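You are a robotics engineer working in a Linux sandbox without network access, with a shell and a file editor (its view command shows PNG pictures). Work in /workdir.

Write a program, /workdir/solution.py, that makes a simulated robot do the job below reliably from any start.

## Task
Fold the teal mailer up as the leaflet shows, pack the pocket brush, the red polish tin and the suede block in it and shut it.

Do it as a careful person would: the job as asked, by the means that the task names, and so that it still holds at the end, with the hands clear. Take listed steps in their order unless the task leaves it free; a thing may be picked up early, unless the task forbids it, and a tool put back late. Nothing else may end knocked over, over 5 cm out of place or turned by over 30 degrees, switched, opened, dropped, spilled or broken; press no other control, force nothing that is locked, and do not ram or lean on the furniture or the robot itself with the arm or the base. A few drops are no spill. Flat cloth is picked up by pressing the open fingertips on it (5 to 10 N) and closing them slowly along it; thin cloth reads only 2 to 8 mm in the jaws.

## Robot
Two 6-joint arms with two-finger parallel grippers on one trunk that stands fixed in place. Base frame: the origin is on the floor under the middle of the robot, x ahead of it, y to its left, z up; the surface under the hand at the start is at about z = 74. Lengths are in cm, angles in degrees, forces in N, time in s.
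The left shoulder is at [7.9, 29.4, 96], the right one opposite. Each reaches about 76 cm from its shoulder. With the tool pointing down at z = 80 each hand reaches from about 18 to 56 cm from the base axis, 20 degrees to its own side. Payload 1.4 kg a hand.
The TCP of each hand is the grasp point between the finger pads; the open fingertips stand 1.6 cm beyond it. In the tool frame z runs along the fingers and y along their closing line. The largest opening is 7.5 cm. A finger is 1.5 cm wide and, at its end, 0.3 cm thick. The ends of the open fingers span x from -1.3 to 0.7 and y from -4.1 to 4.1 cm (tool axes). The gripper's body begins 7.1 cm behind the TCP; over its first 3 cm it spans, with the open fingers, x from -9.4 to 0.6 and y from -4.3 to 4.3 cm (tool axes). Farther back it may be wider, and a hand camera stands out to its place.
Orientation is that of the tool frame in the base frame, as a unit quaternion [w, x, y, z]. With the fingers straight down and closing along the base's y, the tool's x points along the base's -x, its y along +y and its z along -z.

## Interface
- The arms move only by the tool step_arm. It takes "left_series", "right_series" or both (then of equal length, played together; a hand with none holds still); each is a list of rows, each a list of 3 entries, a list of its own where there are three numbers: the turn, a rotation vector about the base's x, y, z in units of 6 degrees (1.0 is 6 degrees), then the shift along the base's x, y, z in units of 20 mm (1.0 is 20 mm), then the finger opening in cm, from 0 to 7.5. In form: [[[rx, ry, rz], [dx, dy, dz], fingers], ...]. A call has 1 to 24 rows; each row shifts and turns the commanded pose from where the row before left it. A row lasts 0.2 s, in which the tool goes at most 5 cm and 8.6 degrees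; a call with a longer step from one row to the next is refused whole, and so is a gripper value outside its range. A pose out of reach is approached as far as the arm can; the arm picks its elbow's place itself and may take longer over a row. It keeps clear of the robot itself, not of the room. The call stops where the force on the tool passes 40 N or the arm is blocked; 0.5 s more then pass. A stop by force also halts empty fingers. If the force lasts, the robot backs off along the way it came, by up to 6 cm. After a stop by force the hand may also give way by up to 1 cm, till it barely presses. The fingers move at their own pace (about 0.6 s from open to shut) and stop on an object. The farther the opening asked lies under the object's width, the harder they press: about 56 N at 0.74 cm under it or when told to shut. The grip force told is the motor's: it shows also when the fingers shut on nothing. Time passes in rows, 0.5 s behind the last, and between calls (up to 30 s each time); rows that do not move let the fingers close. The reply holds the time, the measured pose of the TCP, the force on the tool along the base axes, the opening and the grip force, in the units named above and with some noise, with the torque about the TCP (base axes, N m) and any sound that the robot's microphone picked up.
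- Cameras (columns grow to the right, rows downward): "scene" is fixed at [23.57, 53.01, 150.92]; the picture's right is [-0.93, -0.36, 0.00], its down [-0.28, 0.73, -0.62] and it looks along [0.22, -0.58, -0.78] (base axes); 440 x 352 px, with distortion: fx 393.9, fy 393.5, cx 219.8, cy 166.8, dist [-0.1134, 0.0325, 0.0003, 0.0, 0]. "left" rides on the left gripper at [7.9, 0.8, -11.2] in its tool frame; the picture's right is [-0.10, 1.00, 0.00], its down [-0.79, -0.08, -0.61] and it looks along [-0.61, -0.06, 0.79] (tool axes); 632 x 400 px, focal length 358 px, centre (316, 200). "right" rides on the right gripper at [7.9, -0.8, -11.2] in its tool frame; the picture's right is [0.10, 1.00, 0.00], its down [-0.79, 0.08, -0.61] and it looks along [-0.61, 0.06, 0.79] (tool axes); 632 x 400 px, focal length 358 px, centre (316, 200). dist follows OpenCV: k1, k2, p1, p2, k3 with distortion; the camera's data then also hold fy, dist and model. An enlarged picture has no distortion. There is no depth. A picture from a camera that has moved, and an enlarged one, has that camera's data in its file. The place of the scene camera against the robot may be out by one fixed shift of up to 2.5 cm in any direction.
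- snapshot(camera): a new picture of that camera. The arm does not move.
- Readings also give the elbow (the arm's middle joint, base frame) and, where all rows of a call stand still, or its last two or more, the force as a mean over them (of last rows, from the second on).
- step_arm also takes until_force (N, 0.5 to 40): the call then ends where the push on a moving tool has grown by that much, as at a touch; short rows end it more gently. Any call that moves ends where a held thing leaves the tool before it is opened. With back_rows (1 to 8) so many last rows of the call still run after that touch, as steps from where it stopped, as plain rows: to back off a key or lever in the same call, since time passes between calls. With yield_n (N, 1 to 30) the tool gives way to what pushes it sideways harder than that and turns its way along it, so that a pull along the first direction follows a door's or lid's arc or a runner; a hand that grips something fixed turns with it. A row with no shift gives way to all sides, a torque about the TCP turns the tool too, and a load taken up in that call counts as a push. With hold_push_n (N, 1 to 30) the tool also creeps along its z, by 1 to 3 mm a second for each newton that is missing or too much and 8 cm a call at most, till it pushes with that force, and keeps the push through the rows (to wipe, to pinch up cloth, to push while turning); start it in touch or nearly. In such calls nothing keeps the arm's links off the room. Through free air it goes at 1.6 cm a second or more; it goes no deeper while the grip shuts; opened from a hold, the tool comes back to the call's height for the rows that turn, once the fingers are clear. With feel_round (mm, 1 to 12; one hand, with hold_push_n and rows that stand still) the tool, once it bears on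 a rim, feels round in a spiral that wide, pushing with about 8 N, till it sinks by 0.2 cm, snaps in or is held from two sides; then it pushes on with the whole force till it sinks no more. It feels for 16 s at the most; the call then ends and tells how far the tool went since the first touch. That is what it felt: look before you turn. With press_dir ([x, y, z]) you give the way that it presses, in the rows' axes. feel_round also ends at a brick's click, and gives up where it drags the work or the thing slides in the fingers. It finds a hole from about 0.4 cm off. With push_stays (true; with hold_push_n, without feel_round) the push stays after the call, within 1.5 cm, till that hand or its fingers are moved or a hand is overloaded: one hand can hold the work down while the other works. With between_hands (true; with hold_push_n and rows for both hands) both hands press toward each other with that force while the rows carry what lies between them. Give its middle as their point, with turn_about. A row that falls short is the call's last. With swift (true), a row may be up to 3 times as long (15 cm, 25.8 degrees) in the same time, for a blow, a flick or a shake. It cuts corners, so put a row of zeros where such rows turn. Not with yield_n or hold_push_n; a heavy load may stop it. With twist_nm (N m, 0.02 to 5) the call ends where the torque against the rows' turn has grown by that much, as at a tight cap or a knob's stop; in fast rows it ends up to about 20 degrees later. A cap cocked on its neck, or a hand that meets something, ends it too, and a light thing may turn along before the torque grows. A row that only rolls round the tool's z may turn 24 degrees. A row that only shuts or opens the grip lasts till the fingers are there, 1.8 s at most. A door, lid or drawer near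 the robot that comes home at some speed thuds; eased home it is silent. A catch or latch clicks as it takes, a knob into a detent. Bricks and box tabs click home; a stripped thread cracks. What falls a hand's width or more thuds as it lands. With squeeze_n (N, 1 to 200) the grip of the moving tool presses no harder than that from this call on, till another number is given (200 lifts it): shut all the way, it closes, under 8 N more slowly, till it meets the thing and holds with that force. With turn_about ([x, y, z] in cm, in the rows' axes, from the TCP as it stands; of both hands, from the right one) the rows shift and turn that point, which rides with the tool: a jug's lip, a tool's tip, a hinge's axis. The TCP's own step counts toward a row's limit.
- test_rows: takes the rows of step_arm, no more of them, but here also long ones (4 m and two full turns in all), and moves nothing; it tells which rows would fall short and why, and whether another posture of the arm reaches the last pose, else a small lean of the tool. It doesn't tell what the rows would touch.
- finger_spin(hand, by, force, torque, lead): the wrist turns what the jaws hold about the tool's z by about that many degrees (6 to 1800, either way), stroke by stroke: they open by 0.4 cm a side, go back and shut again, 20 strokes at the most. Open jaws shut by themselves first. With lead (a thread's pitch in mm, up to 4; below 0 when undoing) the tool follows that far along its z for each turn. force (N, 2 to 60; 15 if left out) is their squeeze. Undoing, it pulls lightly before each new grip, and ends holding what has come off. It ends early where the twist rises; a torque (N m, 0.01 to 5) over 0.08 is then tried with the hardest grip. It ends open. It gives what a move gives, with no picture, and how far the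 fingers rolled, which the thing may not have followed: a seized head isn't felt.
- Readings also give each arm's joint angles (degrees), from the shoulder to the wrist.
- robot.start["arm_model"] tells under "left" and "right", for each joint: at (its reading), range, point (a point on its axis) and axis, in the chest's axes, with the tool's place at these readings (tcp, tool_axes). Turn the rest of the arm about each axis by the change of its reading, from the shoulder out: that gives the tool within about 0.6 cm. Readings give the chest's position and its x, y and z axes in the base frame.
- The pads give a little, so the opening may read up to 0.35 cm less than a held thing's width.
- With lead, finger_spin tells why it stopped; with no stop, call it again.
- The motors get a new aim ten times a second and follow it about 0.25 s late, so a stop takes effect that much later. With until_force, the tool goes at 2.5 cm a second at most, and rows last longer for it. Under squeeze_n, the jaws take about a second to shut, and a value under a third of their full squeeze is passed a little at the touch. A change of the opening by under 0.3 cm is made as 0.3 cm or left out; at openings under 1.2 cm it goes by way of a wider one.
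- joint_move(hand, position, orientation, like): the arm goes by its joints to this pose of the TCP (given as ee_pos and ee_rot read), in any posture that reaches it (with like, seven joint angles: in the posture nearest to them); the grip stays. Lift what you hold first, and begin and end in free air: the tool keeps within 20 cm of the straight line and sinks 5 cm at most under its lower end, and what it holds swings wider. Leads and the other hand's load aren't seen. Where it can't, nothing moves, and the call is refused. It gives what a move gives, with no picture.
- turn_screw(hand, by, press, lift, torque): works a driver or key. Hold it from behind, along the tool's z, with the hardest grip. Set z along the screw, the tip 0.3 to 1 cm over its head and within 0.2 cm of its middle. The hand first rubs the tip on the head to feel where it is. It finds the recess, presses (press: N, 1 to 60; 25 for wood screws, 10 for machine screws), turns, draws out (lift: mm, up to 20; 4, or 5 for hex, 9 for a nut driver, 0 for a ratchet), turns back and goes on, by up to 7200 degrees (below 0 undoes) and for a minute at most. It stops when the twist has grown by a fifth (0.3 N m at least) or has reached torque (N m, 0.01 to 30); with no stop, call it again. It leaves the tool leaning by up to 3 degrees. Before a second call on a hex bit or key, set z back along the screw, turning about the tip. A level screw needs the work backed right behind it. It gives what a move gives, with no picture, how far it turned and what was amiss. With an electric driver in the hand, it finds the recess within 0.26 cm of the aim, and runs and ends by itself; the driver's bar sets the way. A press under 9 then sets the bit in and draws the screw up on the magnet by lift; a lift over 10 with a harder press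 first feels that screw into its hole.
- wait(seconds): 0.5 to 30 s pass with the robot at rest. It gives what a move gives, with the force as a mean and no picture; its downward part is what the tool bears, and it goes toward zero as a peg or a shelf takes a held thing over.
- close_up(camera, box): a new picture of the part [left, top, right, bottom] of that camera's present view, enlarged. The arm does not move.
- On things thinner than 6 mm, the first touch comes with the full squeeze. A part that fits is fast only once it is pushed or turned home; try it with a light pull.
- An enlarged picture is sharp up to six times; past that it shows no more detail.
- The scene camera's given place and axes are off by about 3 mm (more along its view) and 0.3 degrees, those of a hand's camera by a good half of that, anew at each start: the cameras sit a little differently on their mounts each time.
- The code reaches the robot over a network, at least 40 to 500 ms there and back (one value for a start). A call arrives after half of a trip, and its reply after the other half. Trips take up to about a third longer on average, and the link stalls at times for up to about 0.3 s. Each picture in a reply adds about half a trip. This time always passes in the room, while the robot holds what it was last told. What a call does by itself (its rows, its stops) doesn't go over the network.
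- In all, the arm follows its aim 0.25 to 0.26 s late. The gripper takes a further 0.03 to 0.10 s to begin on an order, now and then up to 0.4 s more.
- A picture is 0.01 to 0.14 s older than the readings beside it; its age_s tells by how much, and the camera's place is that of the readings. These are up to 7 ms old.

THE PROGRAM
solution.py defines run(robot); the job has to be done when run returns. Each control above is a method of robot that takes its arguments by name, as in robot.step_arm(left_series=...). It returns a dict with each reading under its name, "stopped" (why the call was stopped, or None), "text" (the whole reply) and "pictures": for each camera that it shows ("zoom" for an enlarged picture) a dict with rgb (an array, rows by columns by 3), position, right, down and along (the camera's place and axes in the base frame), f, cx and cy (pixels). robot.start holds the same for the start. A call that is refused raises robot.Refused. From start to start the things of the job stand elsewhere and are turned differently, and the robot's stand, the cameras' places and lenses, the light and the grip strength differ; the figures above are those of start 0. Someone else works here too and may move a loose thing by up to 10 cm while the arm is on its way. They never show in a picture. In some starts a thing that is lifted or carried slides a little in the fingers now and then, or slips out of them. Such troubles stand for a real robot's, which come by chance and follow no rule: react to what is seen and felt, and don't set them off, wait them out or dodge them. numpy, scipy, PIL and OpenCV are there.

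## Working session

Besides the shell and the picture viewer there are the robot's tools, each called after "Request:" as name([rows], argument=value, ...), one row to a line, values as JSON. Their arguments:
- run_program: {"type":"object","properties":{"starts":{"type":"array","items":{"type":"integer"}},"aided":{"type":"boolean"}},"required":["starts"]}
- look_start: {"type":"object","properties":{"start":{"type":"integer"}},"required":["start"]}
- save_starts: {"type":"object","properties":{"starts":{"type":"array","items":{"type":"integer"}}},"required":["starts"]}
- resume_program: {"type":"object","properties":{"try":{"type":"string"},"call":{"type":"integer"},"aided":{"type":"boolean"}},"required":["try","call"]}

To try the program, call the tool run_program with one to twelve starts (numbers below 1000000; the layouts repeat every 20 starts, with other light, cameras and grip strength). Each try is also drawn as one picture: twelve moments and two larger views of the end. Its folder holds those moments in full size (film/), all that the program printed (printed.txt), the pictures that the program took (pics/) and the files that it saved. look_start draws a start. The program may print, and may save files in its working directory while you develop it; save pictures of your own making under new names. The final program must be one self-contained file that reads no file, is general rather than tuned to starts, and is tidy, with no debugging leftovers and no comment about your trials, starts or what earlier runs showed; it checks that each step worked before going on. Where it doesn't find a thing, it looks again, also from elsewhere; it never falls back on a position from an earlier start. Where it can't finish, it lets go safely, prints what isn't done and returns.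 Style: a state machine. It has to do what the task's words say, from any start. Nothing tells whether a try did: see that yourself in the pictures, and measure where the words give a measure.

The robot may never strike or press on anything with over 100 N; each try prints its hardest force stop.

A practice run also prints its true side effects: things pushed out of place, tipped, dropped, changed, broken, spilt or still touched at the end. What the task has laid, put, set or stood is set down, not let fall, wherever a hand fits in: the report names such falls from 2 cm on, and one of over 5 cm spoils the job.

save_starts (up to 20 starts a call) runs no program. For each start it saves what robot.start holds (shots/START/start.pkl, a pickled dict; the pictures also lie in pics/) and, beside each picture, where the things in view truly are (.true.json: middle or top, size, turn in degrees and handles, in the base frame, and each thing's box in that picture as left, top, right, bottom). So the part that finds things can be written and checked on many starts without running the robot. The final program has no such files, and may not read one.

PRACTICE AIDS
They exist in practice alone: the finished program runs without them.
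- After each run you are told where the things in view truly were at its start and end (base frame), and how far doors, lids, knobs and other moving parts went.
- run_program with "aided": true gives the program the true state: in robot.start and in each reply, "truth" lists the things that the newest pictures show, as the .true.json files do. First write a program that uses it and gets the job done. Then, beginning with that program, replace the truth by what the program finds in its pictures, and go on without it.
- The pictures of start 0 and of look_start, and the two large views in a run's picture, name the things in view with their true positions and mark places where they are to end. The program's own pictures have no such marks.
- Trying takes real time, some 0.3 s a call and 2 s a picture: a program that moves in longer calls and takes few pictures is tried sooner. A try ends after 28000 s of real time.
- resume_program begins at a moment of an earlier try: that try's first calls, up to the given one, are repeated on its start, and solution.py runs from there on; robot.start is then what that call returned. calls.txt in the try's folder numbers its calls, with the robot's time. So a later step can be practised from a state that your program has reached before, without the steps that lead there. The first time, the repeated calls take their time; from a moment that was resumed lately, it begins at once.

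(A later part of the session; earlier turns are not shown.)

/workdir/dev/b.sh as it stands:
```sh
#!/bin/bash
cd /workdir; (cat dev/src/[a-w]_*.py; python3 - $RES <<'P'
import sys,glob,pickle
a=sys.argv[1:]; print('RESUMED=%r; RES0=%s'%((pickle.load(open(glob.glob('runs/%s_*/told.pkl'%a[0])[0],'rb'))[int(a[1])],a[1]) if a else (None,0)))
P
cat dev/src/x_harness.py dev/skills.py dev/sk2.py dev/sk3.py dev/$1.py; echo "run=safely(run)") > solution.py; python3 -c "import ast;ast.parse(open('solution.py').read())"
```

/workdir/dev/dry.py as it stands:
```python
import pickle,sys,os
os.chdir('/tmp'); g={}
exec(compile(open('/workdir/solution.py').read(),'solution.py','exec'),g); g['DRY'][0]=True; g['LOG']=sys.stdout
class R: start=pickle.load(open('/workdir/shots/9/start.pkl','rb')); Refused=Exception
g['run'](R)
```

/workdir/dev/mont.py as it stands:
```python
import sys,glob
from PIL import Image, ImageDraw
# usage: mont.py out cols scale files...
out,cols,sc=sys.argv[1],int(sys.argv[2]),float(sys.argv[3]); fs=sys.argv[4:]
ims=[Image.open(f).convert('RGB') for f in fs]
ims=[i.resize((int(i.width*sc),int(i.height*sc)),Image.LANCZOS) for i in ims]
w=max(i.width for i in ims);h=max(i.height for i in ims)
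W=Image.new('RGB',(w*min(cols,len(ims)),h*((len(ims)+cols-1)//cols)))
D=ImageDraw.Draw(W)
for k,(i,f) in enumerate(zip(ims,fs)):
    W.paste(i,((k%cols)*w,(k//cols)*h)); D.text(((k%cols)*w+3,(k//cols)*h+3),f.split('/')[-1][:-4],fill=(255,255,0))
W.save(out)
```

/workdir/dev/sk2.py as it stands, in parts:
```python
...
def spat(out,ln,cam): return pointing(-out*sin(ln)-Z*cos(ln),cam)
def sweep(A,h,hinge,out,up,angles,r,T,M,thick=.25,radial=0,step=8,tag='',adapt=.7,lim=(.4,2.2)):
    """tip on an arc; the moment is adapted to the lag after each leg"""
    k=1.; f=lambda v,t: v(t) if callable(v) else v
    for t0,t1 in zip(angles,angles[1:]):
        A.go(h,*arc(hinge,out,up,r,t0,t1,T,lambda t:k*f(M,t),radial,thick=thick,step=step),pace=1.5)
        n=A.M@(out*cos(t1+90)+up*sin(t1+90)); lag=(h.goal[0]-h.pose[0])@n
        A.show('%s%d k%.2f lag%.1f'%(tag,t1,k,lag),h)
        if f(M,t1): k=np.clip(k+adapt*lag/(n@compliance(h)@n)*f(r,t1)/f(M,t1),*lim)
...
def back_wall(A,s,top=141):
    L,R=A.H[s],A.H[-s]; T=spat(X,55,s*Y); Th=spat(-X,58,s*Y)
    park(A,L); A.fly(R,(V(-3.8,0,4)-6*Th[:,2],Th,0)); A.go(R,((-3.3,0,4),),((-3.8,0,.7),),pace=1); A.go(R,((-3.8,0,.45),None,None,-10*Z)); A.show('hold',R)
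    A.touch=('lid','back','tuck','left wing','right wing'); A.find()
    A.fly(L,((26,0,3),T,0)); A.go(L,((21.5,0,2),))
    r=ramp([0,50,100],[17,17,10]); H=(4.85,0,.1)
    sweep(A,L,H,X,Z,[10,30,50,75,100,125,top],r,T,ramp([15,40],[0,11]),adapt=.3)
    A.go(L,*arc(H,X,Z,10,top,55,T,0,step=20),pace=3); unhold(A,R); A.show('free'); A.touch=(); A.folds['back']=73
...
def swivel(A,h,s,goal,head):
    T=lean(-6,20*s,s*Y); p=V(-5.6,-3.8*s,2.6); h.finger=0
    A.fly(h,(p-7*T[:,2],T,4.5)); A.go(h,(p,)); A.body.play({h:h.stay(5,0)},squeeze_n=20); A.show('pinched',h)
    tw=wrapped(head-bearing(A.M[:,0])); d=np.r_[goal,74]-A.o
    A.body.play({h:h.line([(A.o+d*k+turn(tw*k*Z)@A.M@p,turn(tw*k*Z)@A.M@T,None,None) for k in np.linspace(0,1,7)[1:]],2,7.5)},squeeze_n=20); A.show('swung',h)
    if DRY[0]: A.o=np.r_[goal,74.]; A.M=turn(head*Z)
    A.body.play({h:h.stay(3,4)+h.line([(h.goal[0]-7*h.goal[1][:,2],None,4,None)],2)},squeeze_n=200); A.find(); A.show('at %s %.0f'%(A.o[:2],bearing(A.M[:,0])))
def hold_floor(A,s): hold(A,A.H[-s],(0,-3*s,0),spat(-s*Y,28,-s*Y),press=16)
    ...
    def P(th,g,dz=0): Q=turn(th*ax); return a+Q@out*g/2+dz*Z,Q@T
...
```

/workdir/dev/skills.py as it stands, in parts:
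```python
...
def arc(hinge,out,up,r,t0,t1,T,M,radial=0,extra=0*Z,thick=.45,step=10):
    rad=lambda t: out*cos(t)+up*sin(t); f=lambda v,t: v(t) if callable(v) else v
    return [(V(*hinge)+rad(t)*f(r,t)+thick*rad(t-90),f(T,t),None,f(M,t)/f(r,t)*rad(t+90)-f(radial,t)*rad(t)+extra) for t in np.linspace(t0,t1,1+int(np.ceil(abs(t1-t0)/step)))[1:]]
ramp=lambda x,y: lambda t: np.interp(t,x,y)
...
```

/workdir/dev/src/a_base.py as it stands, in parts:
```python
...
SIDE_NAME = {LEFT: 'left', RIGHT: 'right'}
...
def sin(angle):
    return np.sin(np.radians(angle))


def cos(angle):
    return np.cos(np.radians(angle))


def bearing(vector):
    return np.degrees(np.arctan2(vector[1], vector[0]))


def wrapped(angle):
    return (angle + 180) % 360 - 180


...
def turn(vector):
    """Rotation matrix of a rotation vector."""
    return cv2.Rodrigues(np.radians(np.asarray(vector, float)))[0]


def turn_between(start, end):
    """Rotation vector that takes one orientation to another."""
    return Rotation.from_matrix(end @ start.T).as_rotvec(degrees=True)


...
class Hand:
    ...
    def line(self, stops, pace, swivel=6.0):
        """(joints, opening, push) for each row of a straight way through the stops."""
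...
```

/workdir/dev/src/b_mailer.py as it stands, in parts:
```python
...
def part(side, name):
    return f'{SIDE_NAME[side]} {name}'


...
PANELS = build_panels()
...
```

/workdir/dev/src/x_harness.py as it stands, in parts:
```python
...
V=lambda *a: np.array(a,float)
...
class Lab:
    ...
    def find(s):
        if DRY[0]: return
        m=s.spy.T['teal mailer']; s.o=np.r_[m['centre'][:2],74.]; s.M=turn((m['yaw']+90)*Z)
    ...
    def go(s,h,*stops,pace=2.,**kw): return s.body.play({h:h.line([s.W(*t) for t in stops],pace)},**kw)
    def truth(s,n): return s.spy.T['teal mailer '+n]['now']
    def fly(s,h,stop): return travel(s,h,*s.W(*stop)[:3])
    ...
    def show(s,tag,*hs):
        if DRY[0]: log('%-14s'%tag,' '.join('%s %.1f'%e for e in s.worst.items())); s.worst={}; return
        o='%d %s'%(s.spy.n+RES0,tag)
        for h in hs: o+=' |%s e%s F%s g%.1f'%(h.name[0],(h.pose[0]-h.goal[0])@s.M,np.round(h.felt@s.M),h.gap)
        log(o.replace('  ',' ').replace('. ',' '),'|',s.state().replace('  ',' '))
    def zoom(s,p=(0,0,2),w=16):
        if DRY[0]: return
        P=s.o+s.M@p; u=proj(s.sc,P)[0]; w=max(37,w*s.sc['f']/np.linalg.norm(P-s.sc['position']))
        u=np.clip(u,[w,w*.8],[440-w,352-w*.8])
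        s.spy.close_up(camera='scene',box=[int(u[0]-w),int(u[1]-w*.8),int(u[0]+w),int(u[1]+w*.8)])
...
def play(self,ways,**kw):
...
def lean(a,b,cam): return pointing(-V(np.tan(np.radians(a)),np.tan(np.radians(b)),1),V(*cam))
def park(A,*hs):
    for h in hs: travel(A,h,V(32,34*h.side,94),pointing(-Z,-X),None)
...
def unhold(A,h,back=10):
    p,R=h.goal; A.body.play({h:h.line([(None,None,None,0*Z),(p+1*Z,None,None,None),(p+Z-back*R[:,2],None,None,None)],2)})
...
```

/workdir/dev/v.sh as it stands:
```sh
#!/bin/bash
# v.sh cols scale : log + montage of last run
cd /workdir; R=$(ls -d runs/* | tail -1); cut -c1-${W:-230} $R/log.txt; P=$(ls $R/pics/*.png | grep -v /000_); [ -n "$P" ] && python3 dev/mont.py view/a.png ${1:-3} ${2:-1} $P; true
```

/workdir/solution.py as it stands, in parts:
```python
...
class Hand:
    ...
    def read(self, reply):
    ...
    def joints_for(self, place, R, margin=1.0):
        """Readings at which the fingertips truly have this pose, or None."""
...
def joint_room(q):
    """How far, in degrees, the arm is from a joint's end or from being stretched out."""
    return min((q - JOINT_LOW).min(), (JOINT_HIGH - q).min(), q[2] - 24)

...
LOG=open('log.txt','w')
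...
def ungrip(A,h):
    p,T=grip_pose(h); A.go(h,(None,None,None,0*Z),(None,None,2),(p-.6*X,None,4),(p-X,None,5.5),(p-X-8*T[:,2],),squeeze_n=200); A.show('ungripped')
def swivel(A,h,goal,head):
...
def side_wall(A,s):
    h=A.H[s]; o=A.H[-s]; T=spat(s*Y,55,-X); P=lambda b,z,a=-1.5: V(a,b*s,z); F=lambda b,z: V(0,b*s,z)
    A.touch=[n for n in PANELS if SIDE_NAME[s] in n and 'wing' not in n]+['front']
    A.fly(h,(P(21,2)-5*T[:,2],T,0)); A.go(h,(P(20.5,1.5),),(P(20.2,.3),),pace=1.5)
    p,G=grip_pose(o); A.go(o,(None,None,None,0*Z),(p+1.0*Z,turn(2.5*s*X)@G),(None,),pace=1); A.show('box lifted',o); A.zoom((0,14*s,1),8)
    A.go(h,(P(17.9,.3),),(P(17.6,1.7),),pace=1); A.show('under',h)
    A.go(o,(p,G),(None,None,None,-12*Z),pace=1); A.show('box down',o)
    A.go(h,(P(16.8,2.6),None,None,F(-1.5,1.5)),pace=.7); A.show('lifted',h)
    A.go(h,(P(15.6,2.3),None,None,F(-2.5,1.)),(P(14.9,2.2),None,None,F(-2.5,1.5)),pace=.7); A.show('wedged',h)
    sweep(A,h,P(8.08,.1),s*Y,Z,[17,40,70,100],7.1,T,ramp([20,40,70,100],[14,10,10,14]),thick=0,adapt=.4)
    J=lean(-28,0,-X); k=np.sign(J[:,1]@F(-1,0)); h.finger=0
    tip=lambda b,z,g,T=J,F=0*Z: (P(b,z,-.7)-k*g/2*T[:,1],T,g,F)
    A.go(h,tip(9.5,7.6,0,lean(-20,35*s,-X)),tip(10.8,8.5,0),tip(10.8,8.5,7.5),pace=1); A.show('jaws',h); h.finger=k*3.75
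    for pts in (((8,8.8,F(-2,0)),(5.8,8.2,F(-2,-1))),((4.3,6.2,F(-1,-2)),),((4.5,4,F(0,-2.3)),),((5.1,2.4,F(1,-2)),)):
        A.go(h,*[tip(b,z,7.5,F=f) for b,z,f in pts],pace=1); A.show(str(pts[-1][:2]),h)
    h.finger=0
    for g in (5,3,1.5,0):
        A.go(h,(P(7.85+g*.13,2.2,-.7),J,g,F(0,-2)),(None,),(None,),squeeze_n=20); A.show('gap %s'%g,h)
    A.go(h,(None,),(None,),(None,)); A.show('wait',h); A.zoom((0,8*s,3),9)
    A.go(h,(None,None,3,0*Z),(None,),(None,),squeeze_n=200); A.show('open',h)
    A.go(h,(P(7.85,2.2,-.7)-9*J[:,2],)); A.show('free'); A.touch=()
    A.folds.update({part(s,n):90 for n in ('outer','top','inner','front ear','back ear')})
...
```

Request:
resume_program(try="048_start9", call=31, aided=true)

```text
start 9: the program ran to its end; ended at 135 s after 28 calls; force stops 0; side effects: care box flap is still touched; picture: runs/052_start9/film.png
truly, at the start (base frame, cm): teal mailer middle [41.1, -4.5, 74.1], turned -112.0 degrees; pocket brush middle [53.4, 19.4, 75.0], turned -10.0 degrees; teal mailer inside top [41.5, -4.6, 74.2], turned -112.0 degrees; red polish tin middle [65.1, -39.6, 74.9], turned 12.0 degrees; suede block middle [43.8, -28.6, 74.9], turned 52.0 degrees; teal mailer front wall middle [34.3, -1.7, 74.1], turned to 0.0 degrees (shut 90.0, open 0.0); teal mailer right inner wall middle [34.9, -19.5, 74.1], turned to -0.0 degrees (shut 90.0, open 0.0); teal mailer left front ear middle [38.2, 7.5, 74.1], turned to -0.0 degrees (shut 90.0, open 0.0); teal mailer right wall top middle [36.0, -17.0, 74.1], turned to -0.0 degrees (shut 90.0, open 0.0); teal mailer right outer wall middle [37.0, -14.4, 74.1], turned to -0.0 degrees (shut 90.0, open 0.0); teal mailer right front ear middle [30.6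, -10.9, 74.1], turned to -0.0 degrees (shut 90.0, open 0.0); teal mailer right back ear middle [44.1, -16.4, 74.1], turned to 0.0 degrees (shut 90.0, open 0.0); teal mailer left outer wall middle [45.2, 5.4, 74.1], turned to -0.0 degrees (shut 90.0, open 0.0); teal mailer left wall top middle [46.3, 8.0, 74.1], turned to -0.0 degrees (shut 90.0, open 0.0); teal mailer right lid wing middle [51.4, -18.6, 74.1], turned to 0.0 degrees (shut 90.0, open 0.0); teal mailer left inner wall middle [47.3, 10.6, 74.1], turned to -0.0 degrees (shut 90.0, open 0.0)
truly, at the end (base frame, cm): teal mailer middle [35.8, 9.3, 74.4], turned 174.0 degrees; pocket brush middle [53.4, 19.4, 75.0], turned -10.0 degrees; teal mailer inside top [35.8, 8.9, 74.6], turned 174.0 degrees; red polish tin middle [65.1, -39.6, 74.9], turned 12.0 degrees; suede block middle [43.8, -28.6, 74.9], turned 52.0 degrees; teal mailer back wall middle [35.5, 5.8, 77.0], turned to 115.6 degrees (shut 90.0, open 0.0); teal mailer lid middle [35.9, 9.9, 83.1], turned to 7.6 degrees (shut 90.0, open 0.0); teal mailer front wall middle [36.6, 16.7, 74.2], turned to 7.1 degrees (shut 90.0, open 0.0); teal mailer left lid wing middle [45.0, 9.1, 83.2], turned to 0.1 degrees (shut 90.0, open 0.0); teal mailer left back ear middle [45.3, 4.4, 77.1], turned to -10.2 degrees (shut 90.0, open 0.0); teal mailer right back ear middle [25.6, 6.4, 77.1], turned to -10.2 degrees (shut 90.0, open 0.0); teal mailer left outer wall middle [46.5, 8.3, 74.4], turned to 0.1 degrees (shut 90.0, open 0.0); teal mailer tuck flap middle [36.3, 14.1, 88.7], turned to 0.2 degrees (shut 90.0, open 0.0); teal mailer right lid wing middle [26.8, 10.9, 83.2], turned to 0.1 degrees (shut 90.0, open 0.0); teal mailer left front ear middle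 [46.4, 15.6, 74.2], turned to 0.1 degrees (shut 90.0, open 0.0); teal mailer right outer wall middle [25.2, 10.4, 74.4], turned to 0.1 degrees (shut 90.0, open 0.0)
truly, parts that move: teal mailer front wall turns from 90 (shut) to 0 (open) degrees: 0 at the start, 0 to 20.6 on the way, 7.1 at the end; teal mailer right inner wall turns from 90 (shut) to 0 (open) degrees: -0 at the start, -0 to -0 on the way, 0 at the end; teal mailer left front ear turns from 90 (shut) to 0 (open) degrees: -0 at the start, -0 to 0.1 on the way, 0.1 at the end; teal mailer right wall top turns from 90 (shut) to 0 (open) degrees: -0 at the start, -0 to -0 on the way, -0 at the end; teal mailer right outer wall turns from 90 (shut) to 0 (open) degrees: -0 at the start, -0 to 0.1 on the way, 0.1 at the end; teal mailer right front ear turns from 90 (shut) to 0 (open) degrees: -0 at the start, -0 to -0 on the way, 0 at the end; teal mailer right back ear turns from 90 (shut) to 0 (open) degrees: 0 at the start, -20.2 to 0.1 on the way, -10.2 at the end; teal mailer left outer wall turns from 90 (shut) to 0 (open) degrees: -0 at the start, -0 to 0.5 on the way, 0.1 at the end
```

```bash
cd /workdir && dev/v.sh 2 .8
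```

```text
36 hold |l e[-0 -0.2 -0.2] F[-1 0 -9.] g0.0 | M [-0.2 0.  0.1] y0 t0 BW=15 FW=12
39 30 k1.00 lag-0.1 |r e[-0.1 -0.1 0 ] F[-1 -0 1.] g0.0 | M [0. 0. 0.1] y0 t0 BW=28 FW=12 L=5
40 50 k0.90 lag0.0 |r e[-0 0 -0.] F[-2 0 -0.] g0.0 | M [0. 0. 0.1] y0 t0 BW=43 FW=12 L=10 TF=2
41 75 k0.92 lag-0.1 |r e[-0.1 -0.1 -0 ] F[-2 1 -1.] g0.0 | M [0. 0. 0.1] y0 t0 BW=66 FW=12 L=16
42 95 k0.81 lag0.1 |r e[ 0.1 -0.2 -0.1] F[-4 1 -1.] g0.0 | M [0. 0. 0.1] y0 t0 BW=89 FW=12 L=11
43 115 k0.88 lag-0.0 |r e[ 0 -0.1 -0.1] F[-4 1 -2.] g0.0 | M [0. 0. 0.1] y0 t0 BW=111 FW=12 L=6
44 135 k0.86 lag-0.1 |r e[-0 -0.2 -0.1] F[-3 1 -2.] g0.0 | M [0. 0. 0.1] y0 t0 BW=132 FW=12 L=6
46 holder out |r e[-0 -0.1 -0.3] F[-3 1 -3.] g0.0 | M [0. 0. 0.1] y0 t0 BW=133 FW=12 L=6
47 148 |r e[ 0.4 -0.2 -0.7] F[ -5  1 -11.] g0.0 | M [-0.1 0.  0.1] y0 t0 BW=146 FW=12 LBE=-6 L=6 RBE=-6
48 163 |r e[ 0.4 -0.2 -0.3] F[ -6  1 -20.] g0.0 | M [-0.4 0.1 0.1] y0 t0 BW=152 FW=12 LBE=-20 L=6 RBE=-20
49 free | M [-1.8 -0.3 0.1] y1 t0 BW=87 FW=12 LBE=-10 L=6 RBE=-10
52 hold |r e[ 0.1 -0.4 -0.4] F[ 0  1 -18.] g0.0 | M [-4.3 1.  0.1] y-7 t0 BW=118 FW=12 LBE=-10 L=8 RBE=-10
55 under |l e[-0  0.1 0.5] F[ 3 0 -3.] g0.0 | M [-4.1 0.9 0.6] y-8 t6 BW=117 FW=6 LBE=-10 L=8 RBE=-10
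56 25 k1.00 lag-0.9 |l e[ 0.5 -0  0.8] F[ 1 -0 0.] g0.0 | M [-4.5 0.9 0.4] y-9 t4 BW=116 FW=7 LBE=-10 L=8 RBE=-10
57 50 k0.46 lag-0.6 |l e[ 0.5 -0.2 0.4] F[-0 -0 -0.] g0.0 | M [-4.5 0.9 0.4] y-9 t4 BW=116 FW=7 LBE=-10 L=8 RBE=-10
58 80 k0.40 lag-0.6 |l e[ 0.5 -0.2 0.2] F[-1 -1 -0.] g0.0 | M [-4.5 0.9 0.4] y-9 t4 BW=116 FW=7 LBE=-10 L=8 RBE=-10
NOTE 28 {'left hand out of reach, approached as far as the arm can': 'row 4 (row 4: the arm would meet the other arm; short by 0.9 cm and 1.0 degrees)'}
solution.py", line 595, in sweep
    A.go(h,*arc(hinge,out,up,r,t0,t1,T,lambda t:k*f(M,t),radial,thick=thick,step=step),pace=1.5)
    ~~~~^^^^^^^^^^^^^^^^^^^^^^^^^^^^^^^^^^^^^^^^^^^^^^^^^^^^^^^^^^^^^^^^^^^^^^^^^^^^^^^^^^^^^^^^
  File "solution.py", line 438, in go
    def go(s,h,*stops,pace=2.,**kw): return s.body.play({h:h.line([s.W(*t) for t in stops],pace)},**kw)
                                            ~~~~~~~~~~~^^^^^^^^^^^^^^^^^^^^^^^^^^^^^^^^^^^^^^^^^^^^^^^^
  File "solution.py", line 466, in play
    if r and 'meet' in r: raise Setback(r)
                          ^^^^^^^^^^^^^^^^
<run_path>.Setback: row 4 (row 4: the arm would meet the other arm; short by 0.9 cm and 1.0 degrees)
```

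```bash
cd /workdir
cat > dev/sk3.py <<'E'
LIDB=V(4.85,0,.08)
def lid_pose(h,w,wh=None,r=11.5,b=6.5):
    Q=turn((90-w)*Y); return LIDB+Q@V(0,b*h.side,r),turn((90-(w if wh is None else wh))*Y)@lean(0,h.gl*h.side,h.side*Y)
def grip(A,h,ln=30,up=96):
    h.gl=ln; w=65 if DRY[0] else A.truth('back wall')+.6*A.truth('lid'); wh=max(w,76); h.finger=0
    p,T=lid_pose(h,w,wh); p=p+(wh-w)*.06*X
    A.fly(h,(p+8*h.side*Y+3*T[:,2]*-1,T,7.5)); A.touch=('lid','back','tuck','left wing','right wing'); A.go(h,(p,)); A.show('astride',h)
    wm=max(w,wh)
    A.go(h,(*lid_pose(h,(w+wm)/2,wh),4),(*lid_pose(h,wm),0),(None,),(None,),(None,),squeeze_n=25); A.show('pinched',h)
    h.up=up; A.go(h,lid_pose(h,(wm+up)/2),held(h)); A.show('upright',h); A.folds['back']=90
def held(h): 
    p,T=lid_pose(h,90,h.up); return p-6.3*sin(h.up-90)*X,T
def press(A,h,F=10): A.go(h,(None,None,None,-F*Z),(None,)); A.show('pressed',h)
def ungrip(A,h):
    p,T=held(h); A.go(h,(None,None,None,0*Z),(None,None,3),(p+2*X,turn(8*Y)@T,7.5),(None,),(p+2*X+8*h.side*Y-3*T[:,2],),squeeze_n=200); A.show('ungripped'); A.touch=()
def swivel(A,h,goal,head):
    p,T=held(h); tw=wrapped(head-bearing(A.M[:,0])); d=np.r_[goal,74]-A.o
    A.body.play({h:h.line([(A.o+d*k+turn(tw*k*Z)@A.M@p,turn(tw*k*Z)@A.M@T,None,None) for k in np.linspace(0,1,7)[1:]],2,7.5)}); A.show('swung',h)
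    if DRY[0]: A.o=np.r_[goal,74.]; A.M=turn(head*Z)
    A.find(); A.show('at %s %.0f'%(A.o[:2],bearing(A.M[:,0])))
def ear(A,s,wall,top=125):
    h=A.H[s]; e=1 if wall=='back' else -1; inward=-e*X
    T=ramp3([60,125],[lean(-15,55*s,-X),lean(-35,50*s,-X)]) if e>0 else (lambda t: lean(0,46*s,s*Y)); t0=-25 if e>0 else -62
    H=V(4.85*e,7.84*s,2.1 if e>0 else 1.4); p=H+3.3*(s*Y*cos(t0)+inward*sin(t0))-.6*inward; A.touch=(wall,part(s,wall+' ear'))
    A.fly(h,(p+5*s*Y+2*Z,T(0),0)); A.go(h,(p+2*s*Y,),(p,))
    sweep(A,h,H,s*Y,inward,[t0,0,45,90,top] if e<0 else [t0,45,90,top],3.3,T,ramp([t0+20,t0+35,40],[0,4,3]),thick=.55 if e>0 else .35,step=14,adapt=.3)
    A.go(h,*arc(H,s*Y,inward,3.5,top,55,T,0,step=25),(H+7*s*Y+2*inward+2*Z,),pace=2); A.show('free'); A.touch=(); A.folds[part(s,wall+' ear')]=65
def ramp3(x,T): return lambda t: turn(turn_between(*T)*np.interp(t,x,[0,1]))@T[0]
def side_wall(A,s):
    h=A.H[s]; o=A.H[-s]; T=spat(s*Y,55,-X); P=lambda b,z,a=.5: V(a,b*s,z); F=lambda b,z: V(0,b*s,z)
    A.touch=[n for n in PANELS if SIDE_NAME[s] in n and 'wing' not in n]+['lid','tuck',part(-s,'wing')]
    A.fly(h,(P(21,2)-5*T[:,2],T,0)); A.go(h,(P(20.5,1.5),),(P(20.2,.3),),pace=1.5)
    p,G=held(o); Q=turn(3*s*X); c=V(0,-16*s,0); A.go(o,(None,None,None,0*Z),(c+Q@(p-c)+.3*Z,Q@G),(None,),pace=1); A.show('box lifted',o); A.zoom((0,14*s,1),8)
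    A.go(h,(P(17.9,.3),),(P(17.6,1.7),),pace=1); A.show('under',h)
    A.go(o,(p,G),(None,None,None,-10*Z),pace=1); A.show('box down',o)
    A.go(h,(P(16.8,2.6),None,None,F(-1.5,1.5)),pace=.7); A.show('lifted',h)
    A.go(h,(P(15.6,2.3),None,None,F(-2.5,1.)),(P(14.9,2.2),None,None,F(-2.5,1.5)),pace=.7); A.show('wedged',h)
    sweep(A,h,P(8.08,.1),s*Y,Z,[17,40,70,100],7.1,ramp3([40,100],[T,lean(-25,50*s,-X)]),ramp([20,40,70,100],[14,10,10,14]),thick=0,adapt=.4)
    J=lean(-28,0,-X); k=np.sign(J[:,1]@F(-1,0)); h.finger=0
    tip=lambda b,z,g,T=J,F=0*Z: (P(b,z,-.7)-k*g/2*T[:,1],T,g,F)
    A.go(h,tip(9.5,7.6,0,lean(-25,35*s,-X)),tip(10.8,8.5,0),tip(10.8,8.5,7.5),pace=1); A.show('jaws',h); h.finger=k*3.75
    for pts in (((8,8.8,F(-2,0)),(5.8,8.2,F(-2,-1))),((4.3,6.2,F(-1,-2)),),((4.5,4,F(0,-2.3)),),((5.1,2.4,F(1,-2)),)):
        A.go(h,*[tip(b,z,7.5,F=f) for b,z,f in pts],pace=1); A.show(str(pts[-1][:2]),h)
    h.finger=0
    for g in (5,3,1.5,0):
        A.go(h,(P(7.85+g*.13,2.2,-.7),J,g,F(0,-2)),(None,),(None,),squeeze_n=20); A.show('gap %s'%g,h)
    A.go(h,(None,),(None,),(None,)); A.show('wait',h); A.zoom((0,8*s,3),9)
    A.go(h,(None,None,3,0*Z),(None,),(None,),squeeze_n=200); A.show('open',h)
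    A.go(h,(P(7.85,2.2,-.7)-9*J[:,2],)); A.show('free'); A.touch=()
    A.folds.update({part(s,n):90 for n in ('outer','top','inner','front ear','back ear')})
E
cat > dev/x14.py <<'E'
def run(robot):
    A=Lab(robot); s=-1; L,R=A.H[s],A.H[-s]; A.folds.update({'back':65,'front':95,'left front ear':-42,'right front ear':-42})
    if DRY[0]: A.o=V(35.5,3,74); A.M=turn(-88*Z); park(A,L,R)
    else: unhold(A,L)
    park(A,R); A.find(); grip(A,L,20); swivel(A,L,[40,0],0); press(A,L)
    ear(A,-s,'front'); ear(A,-s,'back'); park(A,R); ungrip(A,L); park(A,L); A.find(); A.zoom(); A.folds['back']=65
    grip(A,R); A.find(); press(A,R); ear(A,s,'front'); ear(A,s,'back')
    side_wall(A,s); park(A,L); ungrip(A,R); park(A,R); A.show('end'); A.zoom()
E
dev/b.sh x14; python3 dev/dry.py | awk '{f=0; for(i=1;i<NF;i++) if(($i=="hands"||$i=="stand"||$i=="table"||$i=="card")&&$(i+1)<1.2||$i=="joint"&&$(i+1)<10) f=1; if(f||!/hands/) print}'
```

```text
at [40.  0.] 0 
125 k1.00 lag0.0 hands 14.9 stand 8.6 table 4.1 card 0.4 joint 42.5 lead -0.4
free           hands 16.1 stand 9.0 table 3.7 card 1.1 joint 29.9 lead -0.0
ungripped      hands 22.4 stand 12.2 table 7.2 card -0.9 joint 14.0 lead -3.2
ck','tuck','left wing','right wing'); A.go(h,(p,)); A.show('astride',h)
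    ~~~~~^^^^^^^^^^^^^^^^^^^^^^^^^^^^^^^^^^^^
  File "solution.py", line 440, in fly
    def fly(s,h,stop): return travel(s,h,*s.W(*stop)[:3])
                              ~~~~~~^^^^^^^^^^^^^^^^^^^^^
  File "solution.py", line 484, in travel
    try: way=h.swing([(p+shifts[i],T,g,None) for p,T,i in ((p0,R0,a),(place,R,b)) if i]+[(place,R,g,None)])
             ~~~~~~~^^^^^^^^^^^^^^^^^^^^^^^^^^^^^^^^^^^^^^^^^^^^^^^^^^^^^^^^^^^^^^^^^^^^^^^^^^^^^^^^^^^^^^^
  File "solution.py", line 214, in swing
    raise Setback(f'the {self.name} hand does not reach {np.round(place)}')
Setback: the left hand does not reach [51. 16. 87.]
```

```bash
cd /workdir && cat > dev/k.py <<'E'
import pickle,sys,os
os.chdir('/tmp'); g=globals()
exec(compile(open('/workdir/solution.py').read(),'solution.py','exec'),g); DRY[0]=True; LOG=sys.stdout
class RB: start=pickle.load(open('/workdir/shots/9/start.pkl','rb')); Refused=Exception
A=Lab(RB); A.o=V(38,0,74); A.M=np.eye(3)
for h in (A.L,A.R): h.errors*=0
E
cat > /tmp/k1.py <<'E'
exec(open('/workdir/dev/k.py').read())
h=A.L
for x in (44,48,51):
  for y in (6.5,15):
    for ln in (20,35,50):
        o=[]
        for ba in (-10,0,5,10,15,20,25):
            T=turn(ba*Y)@lean(0,ln,Y); q=h.joints_for(V(x,y,85.5),T,-30); o.append(None if q is None else round(joint_room(q)))
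        print(x,y,ln,o)
E
python3 /tmp/k1.py
```

```text
44 6.5 20 [50, 35, 27, 19, 10, -2, None]
44 6.5 35 [56, 47, 39, 32, 24, 15, 5]
44 6.5 50 [45, 41, 40, 38, 37, 29, 21]
44 15 20 [49, 35, 28, 20, 12, 3, -7]
44 15 35 [43, 41, 34, 26, 18, 10, 1]
44 15 50 [37, 37, 37, 30, 23, 15, 7]
48 6.5 20 [45, 28, 18, 7, None, None, None]
48 6.5 35 [54, 40, 32, 23, 12, -2, None]
48 6.5 50 [44, 41, 39, 36, 27, 18, 7]
48 15 20 [46, 30, 21, 11, 0, None, None]
48 15 35 [42, 35, 27, 18, 9, -2, None]
48 15 50 [36, 36, 31, 23, 14, 5, -5]
51 6.5 20 [40, 20, 5, None, None, None, None]
51 6.5 35 [52, 34, 24, 12, None, None, None]
51 6.5 50 [43, 40, 38, 28, 18, 4, None]
51 15 20 [42, 24, 14, 0, None, None, None]
51 15 35 [41, 30, 21, 10, -4, None, None]
51 15 50 [36, 34, 25, 16, 5, -9, None]
```

```bash
cd /workdir && python3 - <<'P'
s=open('dev/sk3.py').read()
a=s.index('def lid_pose'); b=s.index('def press')
s=s[:a]+'''def lid_pose(h,w,wh=None,r=11.,b=6.5):
    Q=turn((90-(w if wh is None else wh))*Y); return LIDB+turn((90-w)*Y)@V(0,b*h.side,r+3)-3*Q@Z,Q@lean(0,h.gl*h.side,h.side*Y)
def grip(A,h,ln=42,up=96):
    h.gl=ln; w=65 if DRY[0] else A.truth('back wall')+.6*A.truth('lid'); wh=max(w,85); h.finger=0
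    p,T=lid_pose(h,w,wh)
    A.fly(h,(p+7*h.side*Y+2*T[:,2]*-1,T,7.5)); A.touch=('lid','back','tuck','left wing','right wing'); A.go(h,(p,)); A.show('astride',h)
    A.go(h,(*lid_pose(h,(w+wh)/2,wh),5),(*lid_pose(h,wh),2.5),(None,None,0),(None,),(None,),(None,),squeeze_n=25); A.show('pinched',h)
    h.up=up; A.go(h,lid_pose(h,(wh+up)/2),held(h)); A.show('upright',h); A.folds['back']=90
def held(h): 
    p,T=lid_pose(h,90); return p-5.8*sin(h.up-90)*X,turn((90-h.up)*Y)@T
'''+s[b:]
s=s.replace("(p+2*X,turn(8*Y)@T,7.5),(None,),(p+2*X+8*h.side*Y-3*T[:,2],)","(p+2.5*X,turn(8*Y)@T,7.5),(None,),(p+3*X+7*h.side*Y-2*T[:,2],)")
open('dev/sk3.py','w').write(s)
P
cat > dev/d.sh <<'E'
#!/bin/bash
cd /workdir; python3 dev/dry.py | awk '{f=0; for(i=1;i<NF;i++) if(($i=="hands"||$i=="stand"||$i=="table"||$i=="card")&&$(i+1)<1.2||$i=="joint"&&$(i+1)<10) f=1; if(f||!/hands/) print}' | tail -${1:-25} | cut -c1-200
E
chmod +x dev/d.sh; dev/b.sh x14; dev/d.sh
```

```text
at [40.  0.] 0 
125 k1.00 lag0.0 hands 14.6 stand 8.6 table 4.1 card 0.4 joint 42.5 lead -0.4
free           hands 15.9 stand 9.0 table 3.7 card 1.1 joint 29.9 lead -0.0
ungripped      hands 22.2 stand 12.2 table 7.2 card -1.0 joint 14.0 lead -3.3
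125 k1.00 lag0.0 hands 15.4 stand 8.6 table 4.1 card 0.4 joint 39.9 lead -0.4
free           hands 16.5 stand 9.0 table 3.7 card 1.1 joint 33.1 lead -0.0
100 k1.00 lag0.0 hands 14.0 stand 8.5 table 9.1 card 0.6 joint 40.0 lead -0.5
ungripped      hands 10.8 stand 5.0 table 12.9 card -0.4 joint 20.9 lead -3.9
```

```bash
cd /workdir && RES="051 64" dev/b.sh x14
```

```text
(no output)
```

Request:
resume_program(try="051_start9", call=64, aided=true)

```text
start 9: the program ran to its end; ended at 292 s after 72 calls; force stops 0; side effects: none; picture: runs/053_start9/film.png
truly, at the start (base frame, cm): teal mailer middle [41.1, -4.5, 74.1], turned -112.0 degrees; pocket brush middle [53.4, 19.4, 75.0], turned -10.0 degrees; teal mailer inside top [41.5, -4.6, 74.2], turned -112.0 degrees; red polish tin middle [65.1, -39.6, 74.9], turned 12.0 degrees; suede block middle [43.8, -28.6, 74.9], turned 52.0 degrees; teal mailer front wall middle [34.3, -1.7, 74.1], turned to 0.0 degrees (shut 90.0, open 0.0); teal mailer right inner wall middle [34.9, -19.5, 74.1], turned to -0.0 degrees (shut 90.0, open 0.0); teal mailer left front ear middle [38.2, 7.5, 74.1], turned to -0.0 degrees (shut 90.0, open 0.0); teal mailer right wall top middle [36.0, -17.0, 74.1], turned to -0.0 degrees (shut 90.0, open 0.0); teal mailer right outer wall middle [37.0, -14.4, 74.1], turned to -0.0 degrees (shut 90.0, open 0.0); teal mailer right front ear middle [30.6, -10.9, 74.1], turned to -0.0 degrees (shut 90.0, open 0.0); teal mailer right back ear middle [44.1, -16.4, 74.1], turned to 0.0 degrees (shut 90.0, open 0.0); teal mailer left outer wall middle [45.2, 5.4, 74.1], turned to -0.0 degrees (shut 90.0, open 0.0); teal mailer left wall top middle [46.3, 8.0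, 74.1], turned to -0.0 degrees (shut 90.0, open 0.0); teal mailer right lid wing middle [51.4, -18.6, 74.1], turned to 0.0 degrees (shut 90.0, open 0.0); teal mailer left inner wall middle [47.3, 10.6, 74.1], turned to -0.0 degrees (shut 90.0, open 0.0)
truly, at the end (base frame, cm): teal mailer middle [32.8, 0.3, 74.1], turned -88.0 degrees; red polish tin middle [65.1, -39.6, 74.9], turned 12.0 degrees; suede block middle [43.8, -28.6, 74.9], turned 52.0 degrees; teal mailer left inner wall middle [32.4, 16.6, 74.2], turned to 0.3 degrees (shut 90.0, open 0.0); teal mailer left lid wing middle [40.1, 9.7, 83.7], turned to -0.6 degrees (shut 90.0, open 0.0); teal mailer right wall top middle [33.2, -11.6, 78.0], turned to 31.2 degrees (shut 90.0, open 0.0); teal mailer right inner wall middle [33.1, -9.5, 79.6], turned to 69.7 degrees (shut 90.0, open 0.0); teal mailer right lid wing middle [40.5, -8.6, 83.7], turned to 0.8 degrees (shut 90.0, open 0.0); teal mailer left wall top middle [32.4, 13.8, 74.2], turned to 0.6 degrees (shut 90.0, open 0.0); teal mailer right outer wall middle [33.1, -9.6, 75.9], turned to 44.2 degrees (shut 90.0, open 0.0); teal mailer left back ear middle [36.7, 9.3, 77.0], turned to 60.9 degrees (shut 90.0, open 0.0); teal mailer left outer wall middle [32.5, 11.0, 74.1], turned to 0.7 degrees (shut 90.0, open 0.0); teal mailer left front ear middle [29.0, 8.8, 76.9], turned to 67.4 degrees (shut 90.0, open 0.0); teal mailer right front ear middle [29.6, -8.2, 76.9], turned to 73.3 degrees (shut 90.0, open 0.0); teal mailer right back ear middle [37.1, -8.3, 77.1], turned to 64.9 degrees (shut 90.0, open 0.0); teal mailer tuck flap middle [41.1, 0.5, 90.5], turned to 0.4 degrees (shut 90.0, open 0.0)
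truly, parts that move: teal mailer front wall turns from 90 (shut) to 0 (open) degrees: 0 at the start, 0 to 165.1 on the way, 76.7 at the end; teal mailer right inner wall turns from 90 (shut) to 0 (open) degrees: -0 at the start, -0 to 124.3 on the way, 69.7 at the end; teal mailer left front ear turns from 90 (shut) to 0 (open) degrees: -0 at the start, -80.4 to 134.8 on the way, 67.4 at the end; teal mailer right wall top turns from 90 (shut) to 0 (open) degrees: -0 at the start, -0 to 63 on the way, 31.2 at the end; teal mailer right outer wall turns from 90 (shut) to 0 (open) degrees: -0 at the start, -0 to 95 on the way, 44.2 at the end; teal mailer right front ear turns from 90 (shut) to 0 (open) degrees: -0 at the start, -80.4 to 125.9 on the way, 73.3 at the end; teal mailer right back ear turns from 90 (shut) to 0 (open) degrees: 0 at the start, -0.1 to 107.8 on the way, 64.9 at the end; teal mailer left outer wall turns from 90 (shut) to 0 (open) degrees: -0 at the start, -1 to 0.7 on the way, 0.7 at the end
```

```bash
cd /workdir && dev/v.sh 2 .8
```

```text
69 astride |r e[-0.1 -0.1 -0.3] F[-0 0 0.] g7.5 | M [0. 0. 0.1] y0 t0 BW=65 FW=95 RFE=-42
70 pinched |r e[-0.4 0.1 -0 ] F[-0 1 -3.] g0.1 | M [-1.5 -0.  0.1] y0 t0 BW=73 FW=95 L=12 RFE=-42
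71 upright |r e[-0.6 0.2 0.2] F[ 1 0 -0.] g0.1 | M [-1.1 0.  0.1] y0 t0 BW=87 FW=95 L=8 RFE=-42
72 swung |r e[-0.1 -0.2 0.1] F[ 0 0 -1.] g0.1 | M [3. 3.6 0.2] y88 t0 BW=86 FW=95 L=9 RFE=-42
72 at [39.2 0.1] 0 | M [0. 0. 0.2] y0 t0 BW=86 FW=95 L=9 RFE=-42
73 pressed |r e[-0.4 0.1 -0.1] F[ 0 -0 -10.] g0.1 | M [0. 0. 0.2] y0 t0 BW=86 FW=95 L=9 RFE=-42
76 0 k1.00 lag-0.5 |l e[ 0.5 0 -0.1] F[-1 2 5.] g0.0 | M [0.1 0. 0.1] y0 t0 BW=86 FW=95 LFE=6 L=10
77 45 k0.83 lag0.8 |l e[-0.8 0.3 -0.3] F[ 1 -2 -2.] g0.0 | M [0.1 0. 0.1] y0 t0 BW=86 FW=95 LFE=33 L=10
78 90 k1.25 lag-0.2 |l e[-0.2 -0.2 -0 ] F[ 0 -1 -1.] g0.0 | M [0.1 0. 0.1] y0 t0 BW=85 FW=92 LFE=100 L=10
79 125 k1.09 lag-0.4 |l e[-0.4 -0.2 -0.1] F[-0 -1 -1.] g0.0 | M [ 0. -0.1 0.1] y0 t0 BW=85 FW=89 LFE=135 L=10
80 free | M [ 0. -0.1 0.1] y0 t0 BW=85 LFE=68 L=10
83 45 k1.00 lag-0.1 |l e[-0.1 -0.1 0 ] F[ 1 -2 -1.] g0.0 | M [ 0. -0.1 0.1] y1 t0 BW=85 LBE=49 LFE=68 L=11
84 90 k0.91 lag-0.1 |l e[-0.1 -0.1 0.2] F[ 1 -1 -1.] g0.0 | M [ 0. -0.1 0.1] y1 t0 BW=85 FW=89 LBE=90 LFE=68 L=11
85 125 k0.73 lag0.0 |l e[-0  0  0.2] F[ 2 -2 -1.] g0.0 | M [ 0. -0.1 0.1] y1 t0 BW=85 FW=89 LBE=121 LFE=68 L=11
86 free | M [ 0. -0.1 0.1] y0 t0 BW=84 LBE=61 LFE=67 L=11
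88 ungripped | M [-2.9 0.7 0.1] y-8 t0 BW=65 FW=89 L=2 RFE=-42
92 astride |l e[-0.1 -0.1 0.1] F[-0 0 -1.] g7.5 | M [0. 0. 0.1] y0 t0 BW=65 FW=89 LBE=61 LFE=67 L=2
93 pinched |l e[-0.4 -0.1 0.1] F[ 1 -0 -1.] g0.1 | M [-2.  0.  0.2] y0 t0 BW=68 FW=89 LBE=61 LFE=67 L=16
94 upright |l e[-0.2 -0.3 0.4] F[ 1 -1 -2.] g0.1 | M [-0.9 -0.2 0.2] y0 t1 BW=82 FW=89 LBE=61 LFE=67 L=13
95 pressed |l e[0 0.1 0.1] F[ 0 -1 -11.] g0.1 | M [-0.  0.1 0.2] y0 t0 BW=78 FW=89 LBE=61 LFE=67 L=17
98 0 k1.00 lag1.9 |r e[-1.9 -1.1 -0.5] F[ 4 6 -6.] g0.0 | M [0.1 0.1 0.1] y1 t0 BW=78 LBE=61 LFE=67 L=18 RFE=-22
99 45 k1.73 lag-0.6 |r e[0.7 0.1 0.2] F[-0 -0 2.] g0.0 | M [0.3 0.5 0.1] y-1 t0 BW=80 LBE=61 LLW=2 L=17 RFE=52
100 90 k1.46 lag-0.3 |r e[0 0.3 0 ] F[-0 0 0.] g0.0 | M [0.4 0.5 0.1] y0 t0 FW=82 LBE=61 L=17 RFE=89
101 125 k1.20 lag-0.2 |r e[-0.2 0.1 -0.3] F[-1 0 0.] g0.0 | M [0.4 0.5 0.1] y0 t0 FW=82 LBE=61 L=17 RFE=126
102 free | M [0.4 0.5 0.1] y0 t0 BW=80 LBE=61 L=17 RFE=64
105 45 k1.00 lag-0.3 |r e[-0.5 0 -0 ] F[ 1 2 -1.] g0.0 | M [0.4 0.5 0.1] y0 t0 BW=79 LBE=61 L=18 RBE=47 RFE=64
106 90 k0.74 lag-0.1 |r e[-0.2 0.1 -0 ] F[1 1 0.] g0.0 | M [0.4 0.5 0.1] y0 t0 BW=79 LBE=61 L=18 RBE=80 RFE=64
107 125 k0.59 lag-0.1 |r e[ 0  0.1 -0.2] F[-0 -2 3.] g0.0 | M [0.4 0.5 0.1] y0 t0 BW=79 LBE=61 L=18 RBE=108 RFE=64
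108 free | M [0.4 0.5 0.1] y0 t0 BW=79 LBE=61 L=18 RBE=54 RFE=64
111 box lifted |l e[ 0 -0.1 0.1] F[-0 1 3.] g0.1 | M [-0.1 0.1 0.7] y0 t3 BW=85 LBE=61 LFE=67 L=9 RBE=54 RFE=64
113 under |r e[-0 -0 -0.2] F[-1 0 0.] g0.0 | M [0.1 0.3 0.7] y0 t4 BW=85 LBE=61 LFE=67 L=9 RBE=54 RFE=64 RIW=2 ROW=5 RWT=2
114 box down |l e[ 0.8 0.3 -0 ] F[ -0 -1 -11.] g0.1 | M [-0.1 0.3 0.1] y0 t0 BW=75 LBE=61 LFE=67 L=23 RBE=54 RFE=64 RIW=5 ROW=9 RWT=6
115 lifted |r e[-0  0.3 0.2] F[0 0 2.] g0.0 | M [-0.1 0.3 0.1] y0 t0 BW=72 LBE=61 L=26 RBE=54 RFE=64 RIW=9 ROW=14 RWT=10
116 wedged |r e[-0.1 0.4 0.2] F[-0 2 0.] g0.0 | M [-0.1 0.3 0.1] y0 t0 BW=72 LBE=61 L=26 RBE=54 RFE=64 RIW=10 ROW=21 RWT=11
117 40 k1.00 lag-0.5 |r e[-0.1 0.4 0.3] F[ 0 -1 1.] g0.0 | M [-0.1 0.3 0.2] y0 t1 BW=71 LBE=61 L=28 RBE=66 RFE=69 RIW=6 ROW=41 RWT=7
118 70 k0.66 lag-0.3 |r e[0.1 0.3 0.2] F[1 2 1.] g0.0 | M [-0.1 0.3 0.1] y0 t0 BW=69 LBE=61 L=29 RBE=81 RFE=82 RIW=5 ROW=70 RWT=6
119 100 k0.40 lag0.1 |r e[ 0.1 -0.1 -0.1] F[ 1 4 -2.] g0.0 | M [-0.1 0.3 0.1] y0 t0 BW=69 LBE=61 L=29 RBE=103 RFE=107 RIW=7 ROW=95 RWT=10
120 jaws |r e[-0  0.1 0.1] F[ 2 1 -5.] g7.5 | M [-0.1 0.3 0.1] y0 t0 BW=68 LBE=61 L=30 RBE=83 RFE=85 RIW=5 ROW=75 RWT=5
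121 (5.8, 8.2) |r e[ 0  0.3 -0.1] F[-0 1 1.] g7.5 | M [-0.1 0.3 0.1] y1 t0 BW=68 LBE=61 L=30 RBE=103 RFE=109 RIW=13 ROW=95 RWT=25
122 (4.3, 6.2) |r e[-0 -0.1 -0.2] F[ 1 2 -3.] g7.5 | M [-0.1 0.3 0.1] y1 t0 FW=75 LBE=61 L=31 RBE=104 RFE=106 RIW=25 ROW=94 RWT=60
123 (4.5, 4) |r e[ 0 -0.2 -0.2] F[ 1 1 -7.] g7.5 | M [-0.1 0.3 0.1] y1 t0 FW=75 LBE=61 L=31 RBE=88 RFE=89 RIW=65 ROW=88 RWT=63
124 (5.1, 2.4) |r e[-0.1 -0.4 -0.3] F[ 1 1 -7.] g7.5 | M [-0.1 0.3 0.1] y1 t0 FW=76 LBE=61 L=31 RBE=89 RFE=89 RIW=94 ROW=89 RWT=58
125 gap 5 |r e[-0.1 0.4 -0.2] F[ 1 -0 -2.] g5.4 | M [-0.1 0.2 0.1] y1 t0 FW=76 LBE=61 L=31 RBE=89 RFE=89 RIW=100 ROW=89 RWT=54
126 gap 3 |r e[-0.1 0.7 -0.1] F[ 1 -1 -2.] g3.0 | M [-0.  0.2 0.1] y1 t0 FW=76 LBE=61 L=32 RBE=89 RFE=89 RIW=107 ROW=89 RWT=52
127 gap 1.5 |r e[ 0  0.7 -0 ] F[ 0 -1 -2.] g1.6 | M [-0.1 0.1 0.1] y1 t0 FW=76 LBE=61 L=32 RBE=89 RFE=89 RIW=113 ROW=90 RWT=52
128 gap 0 |r e[-0.2 0.2 -0.1] F[ 1 0 -4.] g0.6 | M [-0.1 0.2 0.1] y1 t0 FW=76 LBE=61 L=32 RBE=90 RFE=90 RIW=124 ROW=90 RWT=55
129 wait |r e[-0.1 0.2 -0 ] F[ 1 -0 -3.] g0.6 | M [-0.1 0.2 0.1] y1 t0 FW=76 LBE=61 L=32 RBE=90 RFE=90 RIW=124 ROW=90 RWT=56
131 open |r e[0.1 0.6 0.2] F[ 1 -0 -1.] g3.0 | M [-0.1 0.1 0.1] y1 t0 FW=76 LBE=61 L=32 RBE=89 RFE=89 RIW=107 ROW=89 RWT=45
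132 free | M [-0.2 0.2 0.1] y1 t0 BW=66 FW=77 LBE=61 L=33 RFE=75 RIW=70 ROW=48 RWT=31
134 ungripped | M [-2.5 -0.8 0.1] y10 t0 BW=67 FW=77 LBE=61 LFE=67 L=16 RBE=65
135 end | M [-2.5 -0.8 0.1] y10 t0 LBE=61 LFE=67 RBE=65 RFE=73 RIW=70 ROW=44 RWT=31
```

View /workdir/view/a.png

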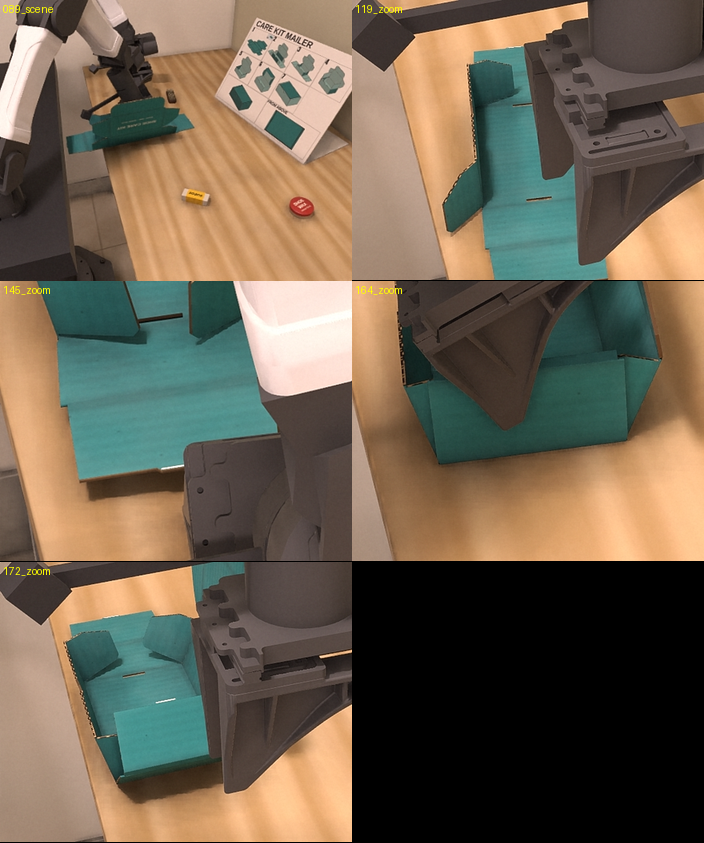

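```bash
cd /workdir
cat > /tmp/k1.py <<'E'
exec(open('/workdir/dev/k.py').read())
h=A.L
for x in (36,40,44):
  for y in (2,6):
    for la in (0,-8):
        o=[]
        for ln in (30,40,47,55,65):
            T=turn(la*Y)@lean(0,ln,-Y); q=h.joints_for(V(x,y,78),T,-30); o.append(None if q is None else (round(joint_room(q)),round(q[5])))
        print(x,y,la,o)
E
python3 /tmp/k1.py
```

```text
36 2 0 [(-2, 120), (-1, 119), (-2, 120), (-3, 121), (-9, 127)]
36 2 -8 [(-2, 120), (-1, 119), (-1, 119), (-2, 120), (-7, 125)]
36 6 0 [(5, 113), (7, 111), (7, 111), (7, 111), (4, 114)]
36 6 -8 [(4, 114), (7, 111), (8, 110), (8, 110), (5, 113)]
40 2 0 [(1, 117), (2, 116), (1, 117), (0, 118), (-6, 124)]
40 2 -8 [(1, 117), (2, 116), (2, 116), (1, 117), (-4, 122)]
40 6 0 [(7, 111), (9, 109), (10, 108), (9, 109), (7, 111)]
40 6 -8 [(7, 111), (9, 109), (10, 108), (10, 108), (8, 110)]
44 2 0 [(3, 115), (4, 114), (4, 114), (2, 116), (-3, 121)]
44 2 -8 [(3, 115), (4, 114), (4, 114), (3, 115), (-1, 119)]
44 6 0 [(9, 109), (11, 107), (12, 106), (11, 107), (9, 109)]
44 6 -8 [(9, 109), (11, 107), (12, 106), (12, 106), (9, 109)]
```

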